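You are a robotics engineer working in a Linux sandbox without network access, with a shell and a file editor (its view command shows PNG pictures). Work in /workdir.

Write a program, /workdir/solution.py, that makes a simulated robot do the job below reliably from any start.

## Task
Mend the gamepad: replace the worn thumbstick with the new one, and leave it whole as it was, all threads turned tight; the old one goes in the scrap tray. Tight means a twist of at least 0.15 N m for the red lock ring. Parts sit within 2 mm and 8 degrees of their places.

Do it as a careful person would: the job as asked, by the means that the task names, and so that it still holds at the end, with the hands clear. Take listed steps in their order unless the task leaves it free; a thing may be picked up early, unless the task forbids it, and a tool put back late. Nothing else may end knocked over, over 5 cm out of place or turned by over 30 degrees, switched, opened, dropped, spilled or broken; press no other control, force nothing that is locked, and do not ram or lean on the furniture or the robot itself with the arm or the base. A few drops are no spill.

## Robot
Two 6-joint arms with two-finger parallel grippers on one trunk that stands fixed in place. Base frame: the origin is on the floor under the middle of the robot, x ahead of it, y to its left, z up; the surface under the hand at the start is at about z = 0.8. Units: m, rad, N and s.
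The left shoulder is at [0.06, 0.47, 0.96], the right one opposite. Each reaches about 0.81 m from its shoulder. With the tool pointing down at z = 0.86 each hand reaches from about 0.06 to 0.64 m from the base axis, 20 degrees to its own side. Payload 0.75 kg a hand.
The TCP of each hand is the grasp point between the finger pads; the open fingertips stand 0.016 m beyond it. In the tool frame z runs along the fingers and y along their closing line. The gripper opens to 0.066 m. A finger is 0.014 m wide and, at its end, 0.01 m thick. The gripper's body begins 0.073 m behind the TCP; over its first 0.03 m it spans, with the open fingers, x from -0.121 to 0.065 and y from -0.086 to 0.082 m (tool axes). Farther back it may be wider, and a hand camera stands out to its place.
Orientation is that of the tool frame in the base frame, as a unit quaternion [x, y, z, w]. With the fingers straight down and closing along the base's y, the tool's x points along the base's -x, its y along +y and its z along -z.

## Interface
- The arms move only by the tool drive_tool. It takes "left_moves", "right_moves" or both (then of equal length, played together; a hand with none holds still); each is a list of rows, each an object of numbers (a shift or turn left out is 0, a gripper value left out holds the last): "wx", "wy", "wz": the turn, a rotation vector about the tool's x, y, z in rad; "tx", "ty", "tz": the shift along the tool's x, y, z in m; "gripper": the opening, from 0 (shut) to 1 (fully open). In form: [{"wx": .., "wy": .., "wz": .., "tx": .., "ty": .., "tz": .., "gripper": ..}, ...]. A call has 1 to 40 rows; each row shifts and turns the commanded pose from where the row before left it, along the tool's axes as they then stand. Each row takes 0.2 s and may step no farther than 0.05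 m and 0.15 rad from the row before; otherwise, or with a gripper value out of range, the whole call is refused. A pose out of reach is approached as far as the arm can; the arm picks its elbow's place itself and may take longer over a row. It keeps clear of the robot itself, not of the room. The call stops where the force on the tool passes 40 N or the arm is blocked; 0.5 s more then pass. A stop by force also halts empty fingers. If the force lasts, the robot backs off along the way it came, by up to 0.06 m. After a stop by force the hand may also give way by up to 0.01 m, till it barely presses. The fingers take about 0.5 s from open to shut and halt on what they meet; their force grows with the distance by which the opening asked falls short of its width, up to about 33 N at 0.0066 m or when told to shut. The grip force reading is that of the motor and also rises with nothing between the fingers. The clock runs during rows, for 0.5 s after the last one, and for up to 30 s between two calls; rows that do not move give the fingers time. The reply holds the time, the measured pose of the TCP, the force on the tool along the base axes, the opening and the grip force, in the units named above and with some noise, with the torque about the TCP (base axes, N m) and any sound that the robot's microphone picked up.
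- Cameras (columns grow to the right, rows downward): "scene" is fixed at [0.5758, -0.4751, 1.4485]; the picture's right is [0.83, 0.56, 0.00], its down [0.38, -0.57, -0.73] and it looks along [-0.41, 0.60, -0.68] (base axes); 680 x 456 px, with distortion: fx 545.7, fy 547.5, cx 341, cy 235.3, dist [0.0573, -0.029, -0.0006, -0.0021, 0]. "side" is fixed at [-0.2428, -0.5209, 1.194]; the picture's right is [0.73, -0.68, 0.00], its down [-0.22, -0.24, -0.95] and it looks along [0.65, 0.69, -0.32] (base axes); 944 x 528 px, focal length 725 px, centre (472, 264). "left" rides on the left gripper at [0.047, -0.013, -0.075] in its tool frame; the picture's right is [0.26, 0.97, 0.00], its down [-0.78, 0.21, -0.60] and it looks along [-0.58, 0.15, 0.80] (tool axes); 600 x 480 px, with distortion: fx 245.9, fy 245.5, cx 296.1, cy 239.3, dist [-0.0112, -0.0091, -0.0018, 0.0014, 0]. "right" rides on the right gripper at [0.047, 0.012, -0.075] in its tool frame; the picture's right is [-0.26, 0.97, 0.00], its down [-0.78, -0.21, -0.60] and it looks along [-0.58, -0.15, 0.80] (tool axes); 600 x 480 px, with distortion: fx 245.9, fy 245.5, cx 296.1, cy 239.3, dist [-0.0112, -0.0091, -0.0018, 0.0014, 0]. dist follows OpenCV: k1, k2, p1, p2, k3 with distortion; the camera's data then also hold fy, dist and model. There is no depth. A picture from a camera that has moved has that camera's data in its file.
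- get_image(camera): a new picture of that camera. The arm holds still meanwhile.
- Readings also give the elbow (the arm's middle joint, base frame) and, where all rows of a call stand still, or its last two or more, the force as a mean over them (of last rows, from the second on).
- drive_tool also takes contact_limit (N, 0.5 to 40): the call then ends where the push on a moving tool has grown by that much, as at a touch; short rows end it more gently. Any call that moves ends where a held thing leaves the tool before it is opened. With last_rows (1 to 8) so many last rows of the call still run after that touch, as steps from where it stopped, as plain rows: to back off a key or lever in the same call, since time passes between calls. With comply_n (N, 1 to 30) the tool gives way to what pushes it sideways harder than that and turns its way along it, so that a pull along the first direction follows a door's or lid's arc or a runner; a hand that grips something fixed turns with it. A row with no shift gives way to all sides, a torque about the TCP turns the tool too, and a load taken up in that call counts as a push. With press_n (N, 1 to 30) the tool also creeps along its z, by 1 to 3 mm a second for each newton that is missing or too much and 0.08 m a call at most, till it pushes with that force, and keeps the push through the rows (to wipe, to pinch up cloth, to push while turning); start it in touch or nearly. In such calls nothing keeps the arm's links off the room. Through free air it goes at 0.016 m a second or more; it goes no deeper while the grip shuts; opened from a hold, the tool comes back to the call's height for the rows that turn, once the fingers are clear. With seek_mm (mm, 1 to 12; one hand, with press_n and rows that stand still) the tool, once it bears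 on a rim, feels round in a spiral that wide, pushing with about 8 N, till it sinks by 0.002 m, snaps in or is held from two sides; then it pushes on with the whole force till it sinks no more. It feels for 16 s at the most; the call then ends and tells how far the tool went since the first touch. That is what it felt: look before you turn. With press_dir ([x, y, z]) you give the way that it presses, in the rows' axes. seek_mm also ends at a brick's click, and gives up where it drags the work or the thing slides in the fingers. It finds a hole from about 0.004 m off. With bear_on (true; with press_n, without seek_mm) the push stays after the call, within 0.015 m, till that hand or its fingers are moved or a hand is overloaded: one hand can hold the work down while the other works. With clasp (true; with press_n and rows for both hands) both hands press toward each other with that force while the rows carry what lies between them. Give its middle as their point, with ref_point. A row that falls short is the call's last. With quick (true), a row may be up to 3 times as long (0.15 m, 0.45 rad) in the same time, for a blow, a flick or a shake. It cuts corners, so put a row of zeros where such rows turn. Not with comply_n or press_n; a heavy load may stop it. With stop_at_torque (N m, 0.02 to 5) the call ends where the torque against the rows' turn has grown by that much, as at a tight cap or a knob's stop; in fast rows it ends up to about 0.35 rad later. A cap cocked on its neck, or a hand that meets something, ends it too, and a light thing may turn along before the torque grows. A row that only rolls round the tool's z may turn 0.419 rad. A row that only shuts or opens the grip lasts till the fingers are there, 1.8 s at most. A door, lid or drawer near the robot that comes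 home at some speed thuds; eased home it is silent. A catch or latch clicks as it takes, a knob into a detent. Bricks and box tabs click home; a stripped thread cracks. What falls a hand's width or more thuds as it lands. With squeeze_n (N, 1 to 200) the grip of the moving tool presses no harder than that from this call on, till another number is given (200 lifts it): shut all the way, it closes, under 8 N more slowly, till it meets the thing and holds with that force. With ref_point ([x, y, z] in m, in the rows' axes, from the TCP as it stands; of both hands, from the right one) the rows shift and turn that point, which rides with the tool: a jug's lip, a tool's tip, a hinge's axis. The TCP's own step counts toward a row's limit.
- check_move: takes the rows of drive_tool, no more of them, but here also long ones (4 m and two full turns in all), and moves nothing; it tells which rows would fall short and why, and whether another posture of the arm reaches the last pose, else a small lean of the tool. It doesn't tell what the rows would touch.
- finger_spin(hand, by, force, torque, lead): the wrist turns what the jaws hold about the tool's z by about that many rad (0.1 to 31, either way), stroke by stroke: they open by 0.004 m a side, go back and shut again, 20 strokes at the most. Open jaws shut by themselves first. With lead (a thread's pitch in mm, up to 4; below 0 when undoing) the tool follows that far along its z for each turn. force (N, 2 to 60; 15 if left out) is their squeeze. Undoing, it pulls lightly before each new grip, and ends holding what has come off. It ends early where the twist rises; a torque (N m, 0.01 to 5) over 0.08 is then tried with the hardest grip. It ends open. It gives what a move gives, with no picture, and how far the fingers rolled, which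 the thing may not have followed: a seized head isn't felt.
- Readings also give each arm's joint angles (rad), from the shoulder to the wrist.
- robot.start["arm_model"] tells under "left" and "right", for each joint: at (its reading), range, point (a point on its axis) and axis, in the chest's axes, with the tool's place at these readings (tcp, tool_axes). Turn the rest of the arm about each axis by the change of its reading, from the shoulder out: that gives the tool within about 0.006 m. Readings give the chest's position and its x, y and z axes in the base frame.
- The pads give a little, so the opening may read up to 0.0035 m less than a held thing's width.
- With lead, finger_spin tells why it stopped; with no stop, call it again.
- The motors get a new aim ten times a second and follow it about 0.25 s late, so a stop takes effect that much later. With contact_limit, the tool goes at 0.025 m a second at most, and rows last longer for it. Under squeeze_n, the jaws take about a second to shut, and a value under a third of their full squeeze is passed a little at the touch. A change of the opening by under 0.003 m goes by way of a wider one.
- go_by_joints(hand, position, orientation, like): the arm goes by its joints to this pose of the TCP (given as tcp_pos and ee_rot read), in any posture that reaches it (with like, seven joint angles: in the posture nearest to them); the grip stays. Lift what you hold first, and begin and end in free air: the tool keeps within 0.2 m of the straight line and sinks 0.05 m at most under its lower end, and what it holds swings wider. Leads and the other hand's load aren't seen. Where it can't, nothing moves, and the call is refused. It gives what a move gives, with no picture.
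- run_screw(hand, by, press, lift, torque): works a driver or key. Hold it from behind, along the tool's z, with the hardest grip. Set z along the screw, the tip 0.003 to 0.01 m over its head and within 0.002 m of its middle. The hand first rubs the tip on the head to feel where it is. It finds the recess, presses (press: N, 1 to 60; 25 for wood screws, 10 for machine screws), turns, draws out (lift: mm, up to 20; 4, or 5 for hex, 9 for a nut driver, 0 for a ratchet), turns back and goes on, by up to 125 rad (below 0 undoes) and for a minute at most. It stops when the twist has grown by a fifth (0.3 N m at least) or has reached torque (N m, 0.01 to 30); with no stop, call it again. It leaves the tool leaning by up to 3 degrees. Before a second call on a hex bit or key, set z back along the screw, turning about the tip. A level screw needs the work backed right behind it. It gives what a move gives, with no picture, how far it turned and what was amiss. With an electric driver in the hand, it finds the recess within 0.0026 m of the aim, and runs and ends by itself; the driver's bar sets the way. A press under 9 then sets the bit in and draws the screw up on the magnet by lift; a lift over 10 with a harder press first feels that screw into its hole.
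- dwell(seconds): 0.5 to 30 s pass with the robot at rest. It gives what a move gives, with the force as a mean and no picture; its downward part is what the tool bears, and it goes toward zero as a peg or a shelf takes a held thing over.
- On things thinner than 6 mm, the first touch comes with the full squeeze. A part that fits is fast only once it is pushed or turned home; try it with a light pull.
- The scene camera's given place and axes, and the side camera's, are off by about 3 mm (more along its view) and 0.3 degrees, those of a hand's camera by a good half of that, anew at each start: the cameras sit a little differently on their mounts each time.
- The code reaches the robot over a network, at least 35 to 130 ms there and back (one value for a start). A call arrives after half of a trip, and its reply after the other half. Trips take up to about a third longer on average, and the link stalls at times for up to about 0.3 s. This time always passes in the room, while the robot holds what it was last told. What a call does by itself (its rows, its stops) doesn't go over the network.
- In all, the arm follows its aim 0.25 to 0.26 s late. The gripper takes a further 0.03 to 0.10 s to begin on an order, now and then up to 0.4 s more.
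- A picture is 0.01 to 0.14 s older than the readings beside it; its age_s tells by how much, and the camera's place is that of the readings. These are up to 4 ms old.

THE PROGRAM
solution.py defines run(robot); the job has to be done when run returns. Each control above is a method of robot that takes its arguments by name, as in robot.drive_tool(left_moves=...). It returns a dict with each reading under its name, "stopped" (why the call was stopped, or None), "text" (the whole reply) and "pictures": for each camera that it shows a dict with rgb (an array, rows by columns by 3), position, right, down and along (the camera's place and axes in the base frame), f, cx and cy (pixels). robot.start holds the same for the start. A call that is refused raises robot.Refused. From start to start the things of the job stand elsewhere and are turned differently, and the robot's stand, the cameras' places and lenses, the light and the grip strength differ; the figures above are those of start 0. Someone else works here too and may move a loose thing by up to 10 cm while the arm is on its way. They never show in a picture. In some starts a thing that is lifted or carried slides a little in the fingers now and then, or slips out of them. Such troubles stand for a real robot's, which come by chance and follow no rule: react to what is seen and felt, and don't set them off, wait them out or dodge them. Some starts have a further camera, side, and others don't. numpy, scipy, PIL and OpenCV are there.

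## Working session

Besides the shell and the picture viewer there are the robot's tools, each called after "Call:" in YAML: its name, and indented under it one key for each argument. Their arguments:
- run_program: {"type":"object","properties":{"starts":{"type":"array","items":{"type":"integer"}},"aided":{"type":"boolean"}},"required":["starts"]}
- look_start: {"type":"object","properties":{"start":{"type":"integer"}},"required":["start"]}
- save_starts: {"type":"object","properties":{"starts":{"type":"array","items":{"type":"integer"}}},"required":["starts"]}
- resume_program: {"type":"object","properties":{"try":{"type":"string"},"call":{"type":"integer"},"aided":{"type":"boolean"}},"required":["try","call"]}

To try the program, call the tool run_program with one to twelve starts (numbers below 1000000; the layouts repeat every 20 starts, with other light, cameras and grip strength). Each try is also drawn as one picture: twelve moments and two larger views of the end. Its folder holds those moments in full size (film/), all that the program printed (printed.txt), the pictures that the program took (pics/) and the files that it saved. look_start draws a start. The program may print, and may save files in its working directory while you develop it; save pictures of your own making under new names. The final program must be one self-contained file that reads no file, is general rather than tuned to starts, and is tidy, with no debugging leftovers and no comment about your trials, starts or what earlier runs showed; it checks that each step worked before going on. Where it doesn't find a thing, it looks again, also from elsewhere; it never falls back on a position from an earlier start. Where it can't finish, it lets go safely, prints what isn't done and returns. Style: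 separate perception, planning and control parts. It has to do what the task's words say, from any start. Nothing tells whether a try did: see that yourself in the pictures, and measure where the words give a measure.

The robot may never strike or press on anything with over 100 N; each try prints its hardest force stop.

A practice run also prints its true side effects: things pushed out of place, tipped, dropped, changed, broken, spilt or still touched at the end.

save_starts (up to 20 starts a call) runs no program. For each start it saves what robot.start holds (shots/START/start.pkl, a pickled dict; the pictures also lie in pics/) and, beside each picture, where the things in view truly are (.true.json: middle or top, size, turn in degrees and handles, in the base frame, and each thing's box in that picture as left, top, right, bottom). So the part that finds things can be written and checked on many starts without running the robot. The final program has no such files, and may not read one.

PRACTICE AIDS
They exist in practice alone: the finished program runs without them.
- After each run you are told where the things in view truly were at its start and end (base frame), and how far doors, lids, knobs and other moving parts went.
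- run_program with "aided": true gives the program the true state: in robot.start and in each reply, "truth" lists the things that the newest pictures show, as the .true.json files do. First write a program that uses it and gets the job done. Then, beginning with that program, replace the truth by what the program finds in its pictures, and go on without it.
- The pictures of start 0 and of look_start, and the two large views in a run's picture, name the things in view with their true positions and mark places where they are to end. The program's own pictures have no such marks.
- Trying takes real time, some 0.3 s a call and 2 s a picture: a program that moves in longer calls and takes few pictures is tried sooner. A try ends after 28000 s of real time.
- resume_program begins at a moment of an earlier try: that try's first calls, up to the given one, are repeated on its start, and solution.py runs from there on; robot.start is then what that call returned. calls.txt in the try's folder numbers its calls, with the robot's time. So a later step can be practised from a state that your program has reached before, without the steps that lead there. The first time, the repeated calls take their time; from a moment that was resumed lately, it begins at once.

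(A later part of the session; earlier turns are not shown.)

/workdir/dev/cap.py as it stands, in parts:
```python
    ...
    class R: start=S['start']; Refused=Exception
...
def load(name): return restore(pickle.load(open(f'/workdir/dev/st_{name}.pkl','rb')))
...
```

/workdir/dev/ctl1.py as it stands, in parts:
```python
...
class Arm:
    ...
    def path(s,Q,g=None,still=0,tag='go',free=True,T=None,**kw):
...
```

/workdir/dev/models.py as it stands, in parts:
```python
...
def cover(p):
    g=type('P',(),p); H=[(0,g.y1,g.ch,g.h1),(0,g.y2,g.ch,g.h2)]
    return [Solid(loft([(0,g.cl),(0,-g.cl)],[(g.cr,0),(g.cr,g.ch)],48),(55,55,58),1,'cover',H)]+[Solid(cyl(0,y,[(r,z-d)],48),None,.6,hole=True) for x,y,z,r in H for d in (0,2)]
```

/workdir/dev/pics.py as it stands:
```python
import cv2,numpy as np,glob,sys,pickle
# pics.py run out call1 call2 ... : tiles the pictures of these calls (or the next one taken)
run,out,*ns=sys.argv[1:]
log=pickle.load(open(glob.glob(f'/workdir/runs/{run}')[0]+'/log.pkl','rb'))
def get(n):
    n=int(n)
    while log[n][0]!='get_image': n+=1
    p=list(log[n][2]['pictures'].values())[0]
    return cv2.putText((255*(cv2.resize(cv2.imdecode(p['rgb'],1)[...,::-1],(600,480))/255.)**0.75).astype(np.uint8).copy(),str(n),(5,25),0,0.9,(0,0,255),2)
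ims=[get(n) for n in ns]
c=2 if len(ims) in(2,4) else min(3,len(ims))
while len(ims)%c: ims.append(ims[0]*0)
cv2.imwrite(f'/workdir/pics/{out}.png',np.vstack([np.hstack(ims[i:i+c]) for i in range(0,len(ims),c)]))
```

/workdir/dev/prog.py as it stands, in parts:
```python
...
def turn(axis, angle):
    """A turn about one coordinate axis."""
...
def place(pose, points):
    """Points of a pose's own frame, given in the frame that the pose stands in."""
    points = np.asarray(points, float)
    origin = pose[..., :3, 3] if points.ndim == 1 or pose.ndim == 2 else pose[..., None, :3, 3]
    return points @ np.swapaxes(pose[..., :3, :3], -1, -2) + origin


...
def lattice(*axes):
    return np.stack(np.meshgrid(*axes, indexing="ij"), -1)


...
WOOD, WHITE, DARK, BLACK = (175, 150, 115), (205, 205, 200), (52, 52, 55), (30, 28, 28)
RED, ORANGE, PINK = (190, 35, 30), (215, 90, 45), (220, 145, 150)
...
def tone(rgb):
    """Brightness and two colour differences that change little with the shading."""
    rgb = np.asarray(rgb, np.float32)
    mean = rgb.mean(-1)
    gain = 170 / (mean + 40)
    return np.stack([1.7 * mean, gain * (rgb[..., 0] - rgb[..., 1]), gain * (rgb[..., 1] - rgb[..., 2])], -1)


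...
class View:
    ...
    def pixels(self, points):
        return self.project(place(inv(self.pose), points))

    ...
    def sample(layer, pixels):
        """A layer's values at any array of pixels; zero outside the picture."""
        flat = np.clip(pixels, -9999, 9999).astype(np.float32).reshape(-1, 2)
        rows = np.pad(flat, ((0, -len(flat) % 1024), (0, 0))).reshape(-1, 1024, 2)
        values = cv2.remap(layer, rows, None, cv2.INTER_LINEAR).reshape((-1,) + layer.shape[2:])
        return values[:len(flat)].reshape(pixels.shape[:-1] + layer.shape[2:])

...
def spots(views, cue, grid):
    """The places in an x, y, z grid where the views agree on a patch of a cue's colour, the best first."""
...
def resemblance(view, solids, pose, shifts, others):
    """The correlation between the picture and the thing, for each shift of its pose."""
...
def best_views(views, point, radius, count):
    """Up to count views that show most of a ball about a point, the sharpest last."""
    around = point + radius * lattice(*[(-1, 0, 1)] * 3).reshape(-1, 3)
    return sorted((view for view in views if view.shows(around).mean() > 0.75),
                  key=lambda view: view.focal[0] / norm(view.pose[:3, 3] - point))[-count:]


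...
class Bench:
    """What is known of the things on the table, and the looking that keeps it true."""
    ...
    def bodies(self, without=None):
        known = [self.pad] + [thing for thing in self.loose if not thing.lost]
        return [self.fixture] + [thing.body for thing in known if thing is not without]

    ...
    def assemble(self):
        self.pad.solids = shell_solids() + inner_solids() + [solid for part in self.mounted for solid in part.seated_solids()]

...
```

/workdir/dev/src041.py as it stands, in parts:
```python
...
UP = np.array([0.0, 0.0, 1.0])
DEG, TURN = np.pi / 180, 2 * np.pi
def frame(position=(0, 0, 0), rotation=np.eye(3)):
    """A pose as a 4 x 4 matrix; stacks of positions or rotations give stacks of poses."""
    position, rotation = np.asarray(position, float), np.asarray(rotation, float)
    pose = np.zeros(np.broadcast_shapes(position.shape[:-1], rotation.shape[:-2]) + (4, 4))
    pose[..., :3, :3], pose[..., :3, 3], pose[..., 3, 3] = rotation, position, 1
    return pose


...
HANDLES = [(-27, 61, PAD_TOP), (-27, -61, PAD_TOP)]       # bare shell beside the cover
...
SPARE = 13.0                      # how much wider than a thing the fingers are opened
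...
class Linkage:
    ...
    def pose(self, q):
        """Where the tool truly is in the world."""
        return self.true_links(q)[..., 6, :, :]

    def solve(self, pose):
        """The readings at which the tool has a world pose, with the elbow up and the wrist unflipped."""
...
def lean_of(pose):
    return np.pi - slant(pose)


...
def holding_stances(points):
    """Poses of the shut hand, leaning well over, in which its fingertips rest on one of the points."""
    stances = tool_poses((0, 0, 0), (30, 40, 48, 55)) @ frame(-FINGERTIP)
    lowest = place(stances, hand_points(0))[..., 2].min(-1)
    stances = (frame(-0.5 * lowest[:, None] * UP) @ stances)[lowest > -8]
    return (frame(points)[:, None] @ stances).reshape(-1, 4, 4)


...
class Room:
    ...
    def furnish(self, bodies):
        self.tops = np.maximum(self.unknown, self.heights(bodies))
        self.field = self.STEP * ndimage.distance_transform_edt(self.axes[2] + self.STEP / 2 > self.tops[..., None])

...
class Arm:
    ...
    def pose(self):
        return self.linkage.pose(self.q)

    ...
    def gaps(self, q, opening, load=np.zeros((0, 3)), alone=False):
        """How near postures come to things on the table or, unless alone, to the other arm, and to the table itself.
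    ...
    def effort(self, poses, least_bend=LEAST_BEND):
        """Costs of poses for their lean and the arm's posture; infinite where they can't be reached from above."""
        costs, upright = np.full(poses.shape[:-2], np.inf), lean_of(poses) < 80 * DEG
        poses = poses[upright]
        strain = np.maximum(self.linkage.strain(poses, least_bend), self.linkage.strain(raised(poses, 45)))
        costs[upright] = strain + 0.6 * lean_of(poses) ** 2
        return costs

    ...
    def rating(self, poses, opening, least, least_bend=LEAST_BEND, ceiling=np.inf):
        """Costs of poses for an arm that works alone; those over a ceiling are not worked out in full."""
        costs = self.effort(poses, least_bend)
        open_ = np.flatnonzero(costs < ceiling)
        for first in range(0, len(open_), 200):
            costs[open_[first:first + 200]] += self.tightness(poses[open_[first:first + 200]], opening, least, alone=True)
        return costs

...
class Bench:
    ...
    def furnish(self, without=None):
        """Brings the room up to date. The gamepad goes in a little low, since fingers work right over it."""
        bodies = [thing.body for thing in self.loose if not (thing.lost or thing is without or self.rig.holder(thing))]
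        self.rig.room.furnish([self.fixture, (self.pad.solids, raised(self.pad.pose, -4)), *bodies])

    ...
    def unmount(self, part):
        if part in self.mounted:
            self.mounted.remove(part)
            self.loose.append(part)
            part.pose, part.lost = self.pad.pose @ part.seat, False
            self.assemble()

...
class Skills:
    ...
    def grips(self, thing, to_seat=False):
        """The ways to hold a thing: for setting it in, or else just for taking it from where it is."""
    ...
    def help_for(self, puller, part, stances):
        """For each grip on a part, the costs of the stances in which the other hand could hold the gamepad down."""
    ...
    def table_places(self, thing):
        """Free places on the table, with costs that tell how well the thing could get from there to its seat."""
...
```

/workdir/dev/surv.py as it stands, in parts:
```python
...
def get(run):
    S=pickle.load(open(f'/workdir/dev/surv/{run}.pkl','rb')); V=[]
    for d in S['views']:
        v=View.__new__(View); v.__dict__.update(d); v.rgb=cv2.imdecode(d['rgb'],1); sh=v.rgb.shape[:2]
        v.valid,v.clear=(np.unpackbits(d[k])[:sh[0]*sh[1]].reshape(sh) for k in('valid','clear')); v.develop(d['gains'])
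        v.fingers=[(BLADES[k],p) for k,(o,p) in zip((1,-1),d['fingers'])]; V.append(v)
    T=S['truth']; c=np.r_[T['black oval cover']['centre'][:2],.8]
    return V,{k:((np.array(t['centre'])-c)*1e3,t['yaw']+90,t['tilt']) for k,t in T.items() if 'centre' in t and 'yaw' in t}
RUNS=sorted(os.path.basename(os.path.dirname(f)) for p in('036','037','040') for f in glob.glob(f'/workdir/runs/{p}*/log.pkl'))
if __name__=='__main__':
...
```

```bash
cd /workdir; cat dev/tr.sh dev/cap.py; echo; grep -v '^[0-9]*    [lr] ' runs/041_start207/trace.txt | sed -n '/remove_ring/,$p' | cut -c1-220 | tail -42 | head -30; echo ----; grep -v '^[0-9]*    [lr] ' runs/041_start208/trace.txt | grep -v pic | cut -c1-200 | head -40
```

```text
#!/bin/bash
# tr.sh run stage [m]  : key lines (or with moves) of a stage
f=$(ls -d /workdir/runs/$1*|head -1)/trace.txt
if [ "$3" = m ]; then awk -v s="$2" '/=====/{f=($3==s)} f' $f | grep -v ' pic ' | cut -c1-${4:-135}
else awk -v s="$2" '/=====/{if($3==s)f=1} f' $f | grep -E '=====|TRUTH|HEARD|drawn|offset|put |plan|TROUBLE|twist|pressed|find|Error|aside|wound|tray area' | cut -c1-130; fi
import sys; sys.path.insert(0,'/workdir/dev')
from dv import *
# cap.py run stage|upto out : replays a run and pickles the state of the job
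def capture(run,stop=None,upto=10**9,src=None):
    g=replay(run,upto=upto,stop=stop,src=src); J=g['_J']
    if 'DIFFERS' in g['out']: print([l for l in g['out'].splitlines() if 'DIFFERS' in l])
    b=J.bench
    S=dict(things={t.name:(t.pose,t.lost) for t in (b.pad,b.tray,b.block,b.card,b.cover,b.ring,b.worn,b.new)},
           mounted=[t.name for t in b.mounted],loose=[t.name for t in b.loose],
           arms={a.side:dict(base=a.linkage.base,errors=a.linkage.errors,q=a.q,command=a.command,opening=a.opening,mount=a.mount,gains=a.gains,held=a.held,thing=a.thing and a.thing.name) for a in J.rig.arms},
           unknown=J.rig.room.unknown,bare=J.rig.room.bare,
           views=[dict(n=v.n,side=v.side,rgb=v.rgb,pose=v.pose,gains=v.gains,focal=v.focal,centre=v.centre,size=v.size,valid=v.valid,clear=v.clear,opening=v.opening) for v in g['_VIEWS']],
           start=g['_L'].start)
    return S
def restore(S):
    class R: start=S['start']; Refused=Exception
    J=Job(R); b=J.bench; T={t.name:t for t in (b.pad,b.tray,b.block,b.card,b.cover,b.ring,b.worn,b.new)}
    for k,(p,l) in S['things'].items(): T[k].pose,T[k].lost=p,l
    b.mounted=[T[k] for k in S['mounted']]; b.loose=[T[k] for k in S['loose']]; b.assemble()
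    for a in J.rig.arms:
        d=S['arms'][a.side]; a.linkage.base,a.linkage.errors=d['base'],d['errors']
        for k in ('q','command','opening','mount','gains','held'): setattr(a,k,d[k])
        a.thing=T.get(d['thing'])
    J.rig.room.unknown,J.rig.room.bare=S['unknown'],S['bare']; b.furnish()
    V=[]
    for d in S['views']:
        v=View.__new__(View); v.__dict__.update(d); v.develop(d['gains']); a=getattr(J.rig,d['side'])
        v.fingers=[(s,inv(a.mount)@frame((0,k*d['opening']/2,0))) for k,s in BLADES.items()]; V.append(v)
    return J,V
def load(name): return restore(pickle.load(open(f'/workdir/dev/st_{name}.pkl','rb')))
if __name__=='__main__':
    run,where,out=sys.argv[1:4]
    src=open(sys.argv[4]).read() if len(sys.argv)>4 else None
    S=capture(run,upto=int(where),src=src) if where.isdigit() else capture(run,stop=where,src=src)
    pickle.dump(S,open(f'/workdir/dev/st_{out}.pkl','wb'))

184   fit lock ring 0.90 148 [ 2.9 23.3 34.1] h-123.3 s7.6 [ 0.4 -0.7 -4.6 -7.  -0.8 -3.5]
184 offset 3.94 2.84 0.14
184 TRUTH lock ring [ 3. 23. 39.] 237.00 9
189 TRUTH lock ring [ 1. 26. 41.] 241.00 12
192  pic left
192   fit lock ring 0.59 167 [ 3.6 23.4 47.1] h-27.8 s3.4 [ 0.1 -0.4  4.7  9.3  3.5 -0. ]
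192   fit gamepad 0.93 326 [0.1 0.  2. ] h-0.6 s1.9 [-0.2  0.6  2.1  1.6  1.3 -0.6]
192 drawn 13.14 pad lifted 2.15
198  pic left
198   fit lock ring 0.80 193 [ 1.5 25.5 55.6] h-27.0 s8.6 [-0.2  0.6 -1.2  4.8 -8.9  1.5]
198   fit gamepad 0.94 324 [ 0.7 -0.3 -0. ] h-0.7 s0.2 [ 0.6 -0.4 -2.  -1.4 -1.1 -0.1]
198 drawn 24.13 pad lifted 0.09
200  pic left
200   fit lock ring 0.80 193 [ 3.  23.8 70.1] h-24.9 s9.9 [ 0.2  0.1 -0.3  0.7 -0.8  2.1]
200 TROUBLE the left arm has no clear way to the place
202  pic left
202   fit lock ring 0.78 193 [ 2.6 24.2 70.1] h-23.7 s9.8 [-0.1 -0.   0.1  0.1  0.1  1.3]
202 TROUBLE the left arm has no clear way to the place
204  pic left
204   fit lock ring 0.77 194 [ 2.9 23.9 70.3] h-24.0 s10.0 [ 0.1  0.  -0.1  0.1 -0.2 -0.3]
204 TROUBLE the left arm has no clear way to the place
206  pic left
206   fit lock ring 0.79 194 [ 2.9 24.  70.5] h-24.7 s9.9 [-0.   0.   0.  -0.1  0.1 -0.7]
206 TROUBLE the left arm has no clear way to the place
208  pic left
208   fit lock ring 0.74 194 [ 3.  24.1 70.4] h-24.3 s10.1 [ 0.1 -0.  -0.1 -0.1 -0.3  0.5]
208 TROUBLE the left arm has no clear way to the place
210  pic left
210   fit lock ring 0.75 194 [ 3.  24.3 70.6] h-24.5 s10.0 [-0.1  0.   0.1  0.   0.1 -0.2]
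210 TROUBLE the left arm has no clear way to the place
----
0 ===== look_round
1 in step left [  0.  -15.   -7.    0.    2.5   0. ] [  0.2 -15.   -7.1  -0.3   1.3   0.1]
3 in step right [ -0.6 -15.   -7.6   2.7   2.4  -0.3] [ -0.1 -15.1  -6.9   0.6   1.9  -0.1]
5 right pad 0.88 [ -5.9  -1.4   4.2  25.3  51.7 -23.8]
7 right pad 0.90 [-0.6  0.   0.1 -1.6  5.  -1.3]
9 right pad 0.94 [-0.7 -1.2 -1.6  1.1 -0.7 -1.3]
11 right pad 0.97 [ 0.9 -0.3  1.5  7.5  2.7 -0.6]
14 left pad 0.87 [ -1.7  -3.3   4.9 -12.4   0.5 -10.4]
16 left pad 0.90 [-1.7 -1.5 -0.1 -3.   5.  -2.7]
18 left pad 0.74 [ 0.1 -0.1 -0.2 -6.2  0.6  2.2]
20 left pad 0.90 [-0.2 -0.3 -0.4 -5.1  1.8 -2.1]
20 find repair card 0.61 0.73 [  89.2 -204.8   -0.4] h0.1 s0.2
20 find scrap tray 0.69 0.62 [ -29.9 -247.9   -0.4] h0.0 s0.1
20 find scrap tray 0.65 0.64 [ -35.4 -247.9   -0. ] h90.1 s0.0
20 find scrap tray 0.69 0.63 [ -29.9 -247.9   -0.4] h-179.9 s0.1
20 find scrap tray 0.55 0.62 [ -32.9 -247.9    0.1] h89.9 s0.0
20 find block 0.52 0.27 [ -47.8 -268.4    0. ] h0.2 s0.0
20 find block 0.51 0.26 [ -47.8 -268.5   -0. ] h0.3 s0.0
20 find new thumbstick 0.72 0.90 [ -58.3 -145.2    3.5] h9.8 s0.5
20 find block 0.52 0.27 [ -47.8 -268.4    0. ] h0.2 s0.0
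20 find block 0.51 0.26 [ -47.8 -268.5   -0. ] h0.3 s0.0
37 find block 0.50 0.11 [ -52.6 -138.8    0. ] h41.2 s0.0
37 find block 0.49 0.12 [ -50.1 -137.6    0. ] h51.0 s0.0
37 find block 0.40 0.28 [ -46.9 -293.3   -0. ] h2.7 s0.0
37 find block 0.42 0.00 [-28.4  -6.9   0. ] h-13.8 s0.0
37 find block 0.45 0.01 [-23.6 -11.5  -0. ] h36.9 s0.0
37 find block 0.50 0.11 [ -52.6 -138.8    0. ] h41.2 s0.0
37 find block 0.49 0.12 [ -50.1 -137.6    0. ] h51.0 s0.0
37 find block 0.40 0.28 [ -46.9 -293.3   -0. ] h2.7 s0.0
37 find block 0.42 0.00 [-28.4  -6.9   0. ] h-13.8 s0.0
37 find block 0.45 0.01 [-23.6 -11.5  -0. ] h36.9 s0.0
37 ===== remove_cover
37 TROUBLE no hand can take the cover to its place
39 TROUBLE no hand can take the cover to its place
41 TROUBLE no hand can take the cover to its place
43 TROUBLE no hand can take the cover to its place
45 TROUBLE no hand can take the cover to its place
47 TROUBLE no hand can take the cover to its place
49 TROUBLE no hand can take the cover to its place
51 TROUBLE no hand can take the cover to its place
```

```bash
cd /workdir && (OMP_NUM_THREADS=1 python dev/cap.py 041_start207 200 s207 dev/src041.py &  OMP_NUM_THREADS=1 python dev/cap.py 041_start208 remove_cover s208 dev/src041.py; wait); cat > dev/z5.py <<'E'
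import sys; sys.path.insert(0,'/workdir/dev')
from cap import *
J,V=load('s207'); a=J.rig.left; ring=J.ring
print('held',a.held.round(2))
places,costs=J.hands.table_places(ring); print(len(places))
for lvl in (1,4,7):
    P=frame(lvl*UP)@places@inv(a.held); e=a.effort(P); ok=np.isfinite(e); gap,h=a.gaps(a.linkage.solve(P[ok]),a.opening+SPARE)
    print(lvl,ok.sum(),gap.max(),h.max(),lean_of(P[0])/DEG)
J,V=load('s208'); R=J.rig.room
img=np.dstack([np.clip(R.tops*5,0,255),R.bare*120,R.unknown*5]).astype(np.uint8)
cv2.imwrite('/workdir/pics/room.png',np.hstack([cv2.resize(img,None,fx=2.4,fy=2.4,interpolation=cv2.INTER_NEAREST),np.ascontiguousarray(V[1].rgb[...,::-1])]))
st=holding_stances(HANDLES)
for arm in J.rig.arms:
    t=J.hands.help_for(arm,J.cover if not J.bench.unmount(J.cover) else 0,st); print(arm.side,t.min(1))
    J.bench.furnish(J.cover); print(' own',arm.rating(J.cover.pose@J.hands.grips(J.cover).poses,J.cover.width+SPARE,-2)); J.bench.furnish()
E
python dev/z5.py
```

```text
held [[-0.95  0.31  0.07  1.08]
 [ 0.3   0.94 -0.15  0.48]
 [-0.11 -0.12 -0.99 12.58]
 [ 0.    0.    0.    1.  ]]
1327
1 1162 114.35706178041818 -7.2585177679139665 9.239487163890209
4 1162 115.81457104353767 -4.25851783412735 9.239487163890209
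7 1160 117.32546332150332 -1.2585178992799584 9.239487163890209
left [inf inf]
 own [0. 0.]
right [inf 2.8]
 own [2.13 2.44]
```

View /workdir/pics/room.png

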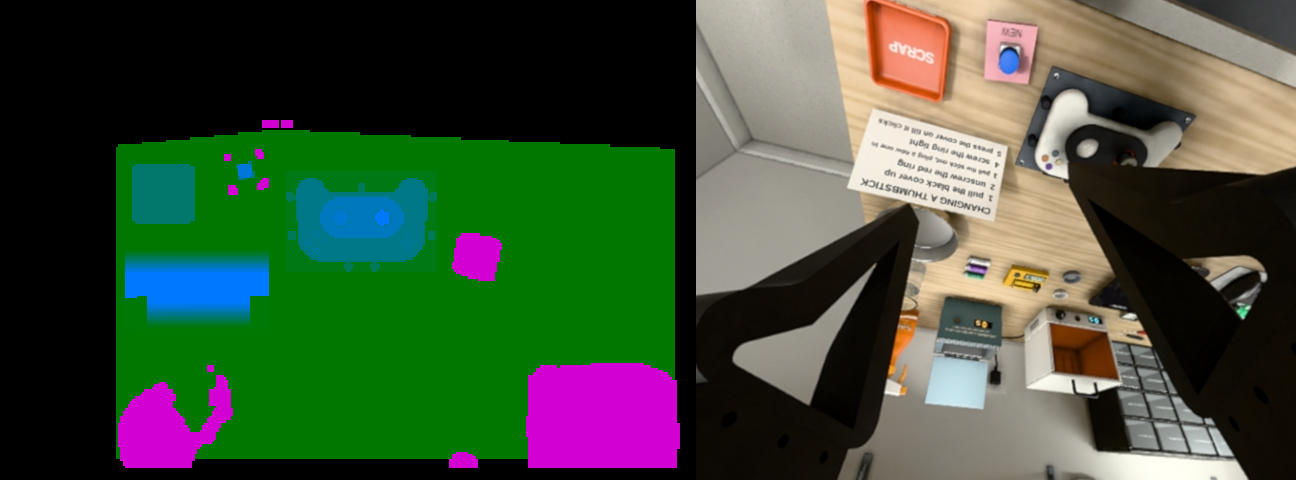

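```bash
cd /workdir && dev/tr.sh 041_start202 plug_in | head -5; dev/tr.sh 041_start202 plug_in_new_stick | head -32; echo ...; dev/tr.sh 041_start209 press_cover_on | head -30
```

```text
287 ===== plug_in_new_stick
287 plan new thumbstick right 5.60 [   9.1 -162.5   25.8] h-143.6 s150.1 [180.  -94.8  26. ] h-90.0 s150.0
301 TRUTH new thumbstick [  13. -159.   11.] 215.00 90
309 aside [-0.7  0.7  0. ] -1.94
309 TRUTH new thumbstick [ 180. -106.   13.] -90.00 91
316 put new thumbstick height 9.22 [-4.3 -1.1 -9.2]
316 TRUTH new thumbstick [ 183. -105.   13.] -89.00 92
318 aside [-0.6  0.8  0. ] -1.61
318 TRUTH new thumbstick [ 180. -106.   12.] -90.00 93
325 put new thumbstick height 9.50 [-4.1 -1.3 -9.5]
325 TRUTH new thumbstick [ 183. -105.   12.] -89.00 94
328 aside [-0.7 -0.7  0. ] -0.78
328 TRUTH new thumbstick [ 181. -105.   11.] -90.00 91
335 put new thumbstick height 7.15 [-1.2 -1.1 -7.1]
335 TRUTH new thumbstick [ 181. -105.   10.] -89.00 92
337 aside [-0.6  0.1  0. ] -2.03
337 TRUTH new thumbstick [ 180. -105.   13.] 270.00 92
344 put new thumbstick height 8.66 [-2.4 -1.4 -8.7]
344 TRUTH new thumbstick [ 181. -104.   12.] -90.00 93
348 aside [-0.7 -0.3  0. ] -0.53
348 TRUTH new thumbstick [ 181. -106.   11.] 270.00 91
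355 put new thumbstick height 7.01 [-1.3  0.1 -7. ]
355 TRUTH new thumbstick [ 181. -106.   11.] -90.00 92
357 aside [ 1.  -1.9  0. ] -1.40
357 TRUTH new thumbstick [ 179. -103.   12.] 270.00 92
364 put new thumbstick height 8.90 [ 0.1 -2.6 -8.9]
364 TRUTH new thumbstick [ 179. -103.   12.] -90.00 93
366 aside [-1.3  0.8  0. ] -0.46
366 TRUTH new thumbstick [ 180. -107.   11.] 270.00 91
373 put new thumbstick height 9.00 [-3.3  0.  -9. ]
373 TRUTH new thumbstick [ 182. -106.   12.] 270.00 92
373 TROUBLE the new thumbstick stuck 9 mm over its place
...
494 ===== press_cover_on
494 plan cover left 0.06 [122.7  88.7  21.1] h90.0 s179.7 [-0.8  0.3 56.2] h87.4 s179.6
510 TRUTH cover [124.  88.   6.] 0.00 0
514 TROUBLE stopped in row 9 (left hand): the held thing left the tool; the commanded pose is now the measured one
525 find cover 0.61 0.18 [38.1 64.   3.4] h68.0 s5.1
525 find cover 0.40 0.18 [37.  50.5  1.9] h102.2 s3.4
525 find cover 0.43 0.15 [54.8 70.   0.4] h13.3 s16.9
525 find cover 0.74 0.10 [-44.9  29.6   2.7] h-1.9 s18.9
525 find cover 0.74 0.10 [-45.   30.4   2.4] h176.3 s20.9
525 find cover 0.76 0.07 [-44.9  32.4   3.5] h28.9 s6.3
525 find cover 0.59 0.04 [-47.1  30.4   3.5] h91.4 s15.0
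525 find cover 0.62 0.16 [ 53.7 -18.5   5.2] h147.3 s10.8
525 find cover 0.64 0.24 [50.4 27.6 11.8] h-31.0 s27.6
525 find cover 0.57 0.22 [42.3  1.3  6.6] h71.3 s14.2
525 find cover 0.56 0.10 [  70.9 -131.7    4.8] h36.5 s3.6
525 find cover 0.58 0.14 [  57.6 -138.     2.7] h134.1 s8.2
525 find cover 0.48 0.13 [  64.1 -143.2    4.1] h62.5 s13.9
525 find cover 0.51 0.29 [ 18.5 156.1  30.6] h58.4 s17.0
525 find cover 0.46 0.21 [ 23.7 154.8  35.2] h55.9 s18.8
525 find cover 0.44 0.26 [ 20.3 157.7  28.9] h63.9 s13.3
525 find cover 0.46 0.24 [  3.9 138.5  32. ] h-1.3 s20.5
542 find cover 0.61 0.23 [39.6 59.   8.4] h70.5 s10.2
542 find cover 0.47 0.17 [41.4 46.4 -0.7] h132.3 s4.4
542 find cover 0.51 0.15 [53.9 61.6 -1.3] h30.0 s1.7
542 find cover 0.59 0.20 [50.7 31.4  9.3] h159.5 s14.9
542 find cover 0.53 0.27 [297.8 154.6   0.5] h5.9 s6.2
542 find cover 0.51 0.27 [305.7 148.2   0.4] h167.4 s2.4
542 find cover 0.49 0.27 [325.  129.4   0.8] h104.0 s1.3
542 find cover 0.45 0.12 [56.3 19.3 34.1] h55.5 s11.6
542 find cover 0.51 0.20 [72.3 23.1 27.8] h3.6 s14.4
```

```bash
cd /workdir && grep -v '^[0-9]*    [lr] ' runs/041_start209/trace.txt | sed -n '/press_cover_on/,$p' | grep -E 'find|TROUBLE' | awk '$2!="find" || $5>0.4' | cut -c1-120 | head; grep -E '^(51[0-5]) ' runs/041_start209/trace.txt | cut -c1-150; grep ' pic ' runs/041_start209/trace.txt | awk '$1>514' | head -4; python dev/pics.py 041_start209 o 521 523 525; python - <<'E'
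import pickle
L=pickle.load(open('runs/041_start209/log.pkl','rb'))
print([t for t in L[525][2]['truth'] if 'cover' in t['name']])
E
```

```text
514 TROUBLE stopped in row 9 (left hand): the held thing left the tool; the commanded pose is now the measured one
542 TROUBLE the cover was not found
551 find cover 0.61 0.42 [65.2 22.5 13.3] h3.9 s34.1
551 find cover 0.63 0.72 [66.  22.1 17.2] h-176.3 s42.1
551 TROUBLE no hand can take the cover to its place
553 TROUBLE no hand can take the cover to its place
555 TROUBLE no hand can take the cover to its place
557 TROUBLE no hand can take the cover to its place
559 TROUBLE no hand can take the cover to its place
561 TROUBLE no hand can take the cover to its place
510    l [123.7  87.3  22.4] h-90 l1 err [0. 0. 0.] push0 F [-3.1  1.8  0. ] op51.3 
510 TRUTH cover [124.  88.   6.] 0.00 0
511    l [125.1  86.4  44.8] h-90 l1 err [ 1.4 -0.9  2.4]  F [ 5.8 -4.8 -0.1] op51.3 
512    l [125.   85.9  68.6] h-90 l1 err [-0.1 -0.4 -0.3]  F [ 7.7 -4.9 -1. ] op51.3 
513  pic left
513   fit cover 0.95 424 [125.   87.2  47. ] h-0.0 s0.5 [ 0.   0.4  0.4  0.1 -0.  -0.1]
514    l [25.2 11.3 93.2] h-92 l1 err [0. 0. 0.] push0 F [-2.9  4.7 -1.3] op0.0 stopped in row 9 (left hand): the held thing left the tool; the comman
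514 TROUBLE stopped in row 9 (left hand): the held thing left the tool; the commanded pose is now the measured one
515    l [27.1 11.7 94.3] h-92 l1 err [1.9 0.4 1.2] push0 F [-5.3  6.  -0.9] op0.0 
521  pic left
523  pic left
525  pic left
527  pic left
[{'name': 'black oval cover', 'centre': [0.433, 0.117, 0.822], 'size': [0.104, 0.052, 0.011], 'yaw': -87.0, 'tilt': 43, 'foot_top_z': [0.8, 0.844]}]
```

View /workdir/pics/o.png

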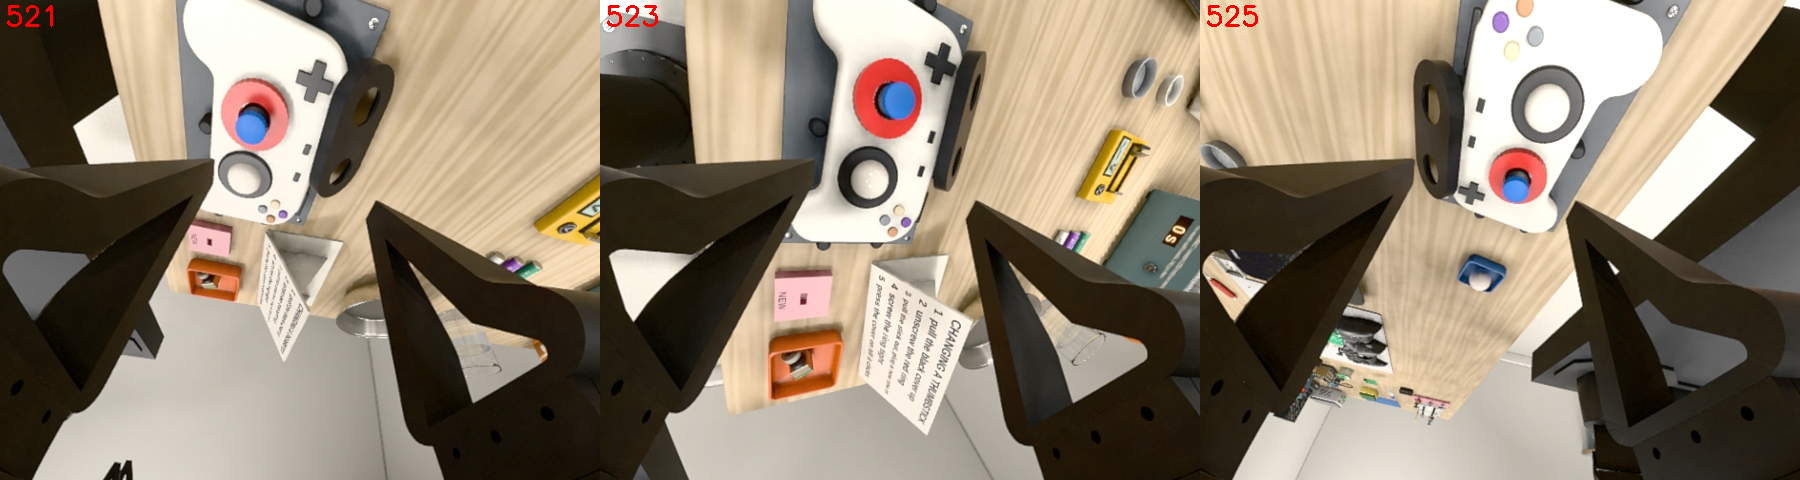

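```bash
cd /workdir && for f in runs/0{29,3?,4?}_*/trace.txt; do n=$(grep -cE 'TROUBLE.*(left the tool|slipped out)' $f); if [ $n -gt 0 ]; then echo "$(echo $f | cut -d/ -f2) $(grep -E 'TROUBLE.*(left the tool|slipped out)' $f | cut -c1-70 | head -2 | tr '\n' ';') => $(tail -2 $(dirname $f)/printed.txt | head -1 | cut -c1-50)"; fi; done; ls runs/0{29,3?,4?}_*/trace.txt | wc -l; ls runs | cut -c1-3 | uniq -c | tail -14 | tr '\n' ' '
```

```text
037_start130 87 TROUBLE stopped in row 1 (left hand): the held thing left the tool;; => Not done: screw ring tight, press cover on.
037_start133 588 TROUBLE stopped in row 11 (left hand): the held thing left the too; => The gamepad is mended.
037_start139 94 TROUBLE stopped in row 8 (left hand): the held thing left the tool;; => Not done: plug in new stick, screw ring tight, pre
037_start142 806 TROUBLE stopped in row 1 (left hand): the held thing left the tool;807 TROUBLE stopped in row 1 (left hand): the held thing left the tool; => Not done: plug in new stick, screw ring tight, pre
040_start151 508 TROUBLE stopped in row 1 (left hand): the held thing left the tool; => The gamepad is mended.
041_start209 514 TROUBLE stopped in row 9 (left hand): the held thing left the tool; => Not done: press cover on.
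66
      2 028       1 029       3 030       2 031       4 032       3 033       4 034       4 035       8 036      12 037       1 038       1 039      12 040      12 041 
```

```bash
cd /workdir && python - <<'E'
import pickle,glob,numpy as np
for r,n in (('037_start130',87),('037_start133',588),('037_start139',94),('037_start142',806),('040_start151',508),('041_start209',514)):
    f=f'runs/{r}/log.pkl'
    try: L=pickle.load(open(f,'rb'))
    except Exception as e: print(r,'no log'); continue
    c=np.array([t for t in L[0][2]['truth'] if 'cover' in t['name']][0]['centre'])*(1,1,0)+(0,0,.8)
    def st(lo,hi,first):
        out={}
        for k in range(lo,min(hi,len(L))):
            for t in L[k][2].get('truth') or []:
                if any(w in t['name'] for w in('cover','ring','thumbstick')) and 'sprung' not in t['name'] and (not first or t['name'] not in out): out[t['name']]=(((np.array(t['centre'])-c)*1e3).round().tolist(),t['tilt'])
        return out
    a,b=st(n-30,n,False),st(n+1,n+30,True)
    print(r,[(k,a.get(k),b[k]) for k in b if k in a and np.abs(np.subtract(a[k][0],b[k][0])).max()>2])
E
for r in 037_start133 037_start142; do grep -B6 -A8 -m1 'left the tool' runs/$r/trace.txt | grep -E 'TRUTH|fit|find' | cut -c1-100; done
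```

```text
037_start130 [('black oval cover', ([1.0, 148.0, 9.0], 1), ([0.0, 145.0, 6.0], 0))]
037_start133 no log
037_start139 [('black oval cover', ([1.0, -1.0, 59.0], 5), ([15.0, 28.0, 50.0], 22))]
037_start142 no log
040_start151 []
041_start209 [('black oval cover', ([125.0, 88.0, 52.0], 0), ([70.0, 22.0, 22.0], 43))]
584 TRUTH cover [  1. 179.   6.] 1.00 0
587   fit cover 0.91 397 [ -1.2 181.6  47.3] h0.4 s0.7 [-0.  -0.3  0.2 -0.1 -0.5 -0.1]
```

```bash
cd /workdir && sed -i "s/for p in('036','037','040')/for p in('036','037','040','041','042','043','044','045','046')/" dev/surv.py && (OMP_NUM_THREADS=1 python dev/surv.py 0 & OMP_NUM_THREADS=1 python dev/surv.py 1; wait); cat > dev/z6.py <<'E'
import sys; sys.path.insert(0,'/workdir/dev')
from surv import *
cols=[]
for r in RUNS:
    V,T=get(r); B=Bench(None); B.pad.lost=False; B.assemble(); b=B.block
    c=T['spare part block']; P=frame(c[0]*(1,1,0))@turn(Z,c[1]*DEG); spot=place(P,b.cue.mark)
    S=best_views(V,spot,25,6); pts=place(P,[(15,15,12),(-15,15,12),(15,-15,12),(-15,-15,12),(18,0,12),(0,18,12),(0,-18,12)])
    col=np.median([np.median(v.sample(v.rgb,v.pixels(pts))*v.gains,0) for v in S],0); cols.append(col)
    grid=lattice(*[np.arange(-405,405,25/4)]*2,b.cue.levels); sp=spots(V,b.cue,grid)[:6]; d=norm(sp[:,:2]-spot[:2],axis=1)
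    print(r[4:],col.round(),tone(col).round(),'res',np.mean([resemblance(v,b.solids,P,np.zeros((1,3)),B.bodies(b))[0] for v in S]).round(2),'spot',d.argmin(),d.min().round())
print(np.median(cols,0),tone(PINK),tone(WOOD))
E
python dev/z6.py | tail -16
```

```text
start162 [186. 141. 139.] [264.  40.   1.] res 0.57 spot 0 4.0
start169 [242. 173. 179.] [336.  49.  -4.] res 0.58 spot 0 4.0
start170 [215. 155. 154.] [297.  48.   1.] res 0.54 spot 0 4.0
start200 [255. 181. 184.] [351.  51.  -3.] res 0.62 spot 0 4.0
start201 [234. 165. 170.] [323.  51.  -4.] res 0.57 spot 0 4.0
start202 [231. 163. 167.] [318.  51.  -3.] res 0.56 spot 0 4.0
start203 [203. 150. 147.] [283.  44.   2.] res 0.53 spot 0 6.0
start204 [233. 172. 174.] [328.  45.  -1.] res 0.53 spot 0 4.0
start205 [241. 171. 175.] [333.  50.  -2.] res 0.51 spot 0 4.0
start206 [240. 177. 176.] [336.  45.   0.] res 0.54 spot 0 4.0
start207 [219. 151. 149.] [294.  55.   2.] res 0.55 spot 0 4.0
start208 [198. 136. 144.] [270.  53.  -7.] res 0.14 spot 0 15.0
start209 [221. 168. 169.] [316.  40.  -1.] res 0.55 spot 0 4.0
start210 [220. 155. 155.] [300.  51.  -0.] res 0.54 spot 0 4.0
start211 [214. 156. 158.] [299.  46.  -1.] res 0.51 spot 0 4.0
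[219.54 157.78 157.57] [291.83  60.24  -4.02] [249.33  22.77  31.88]
```

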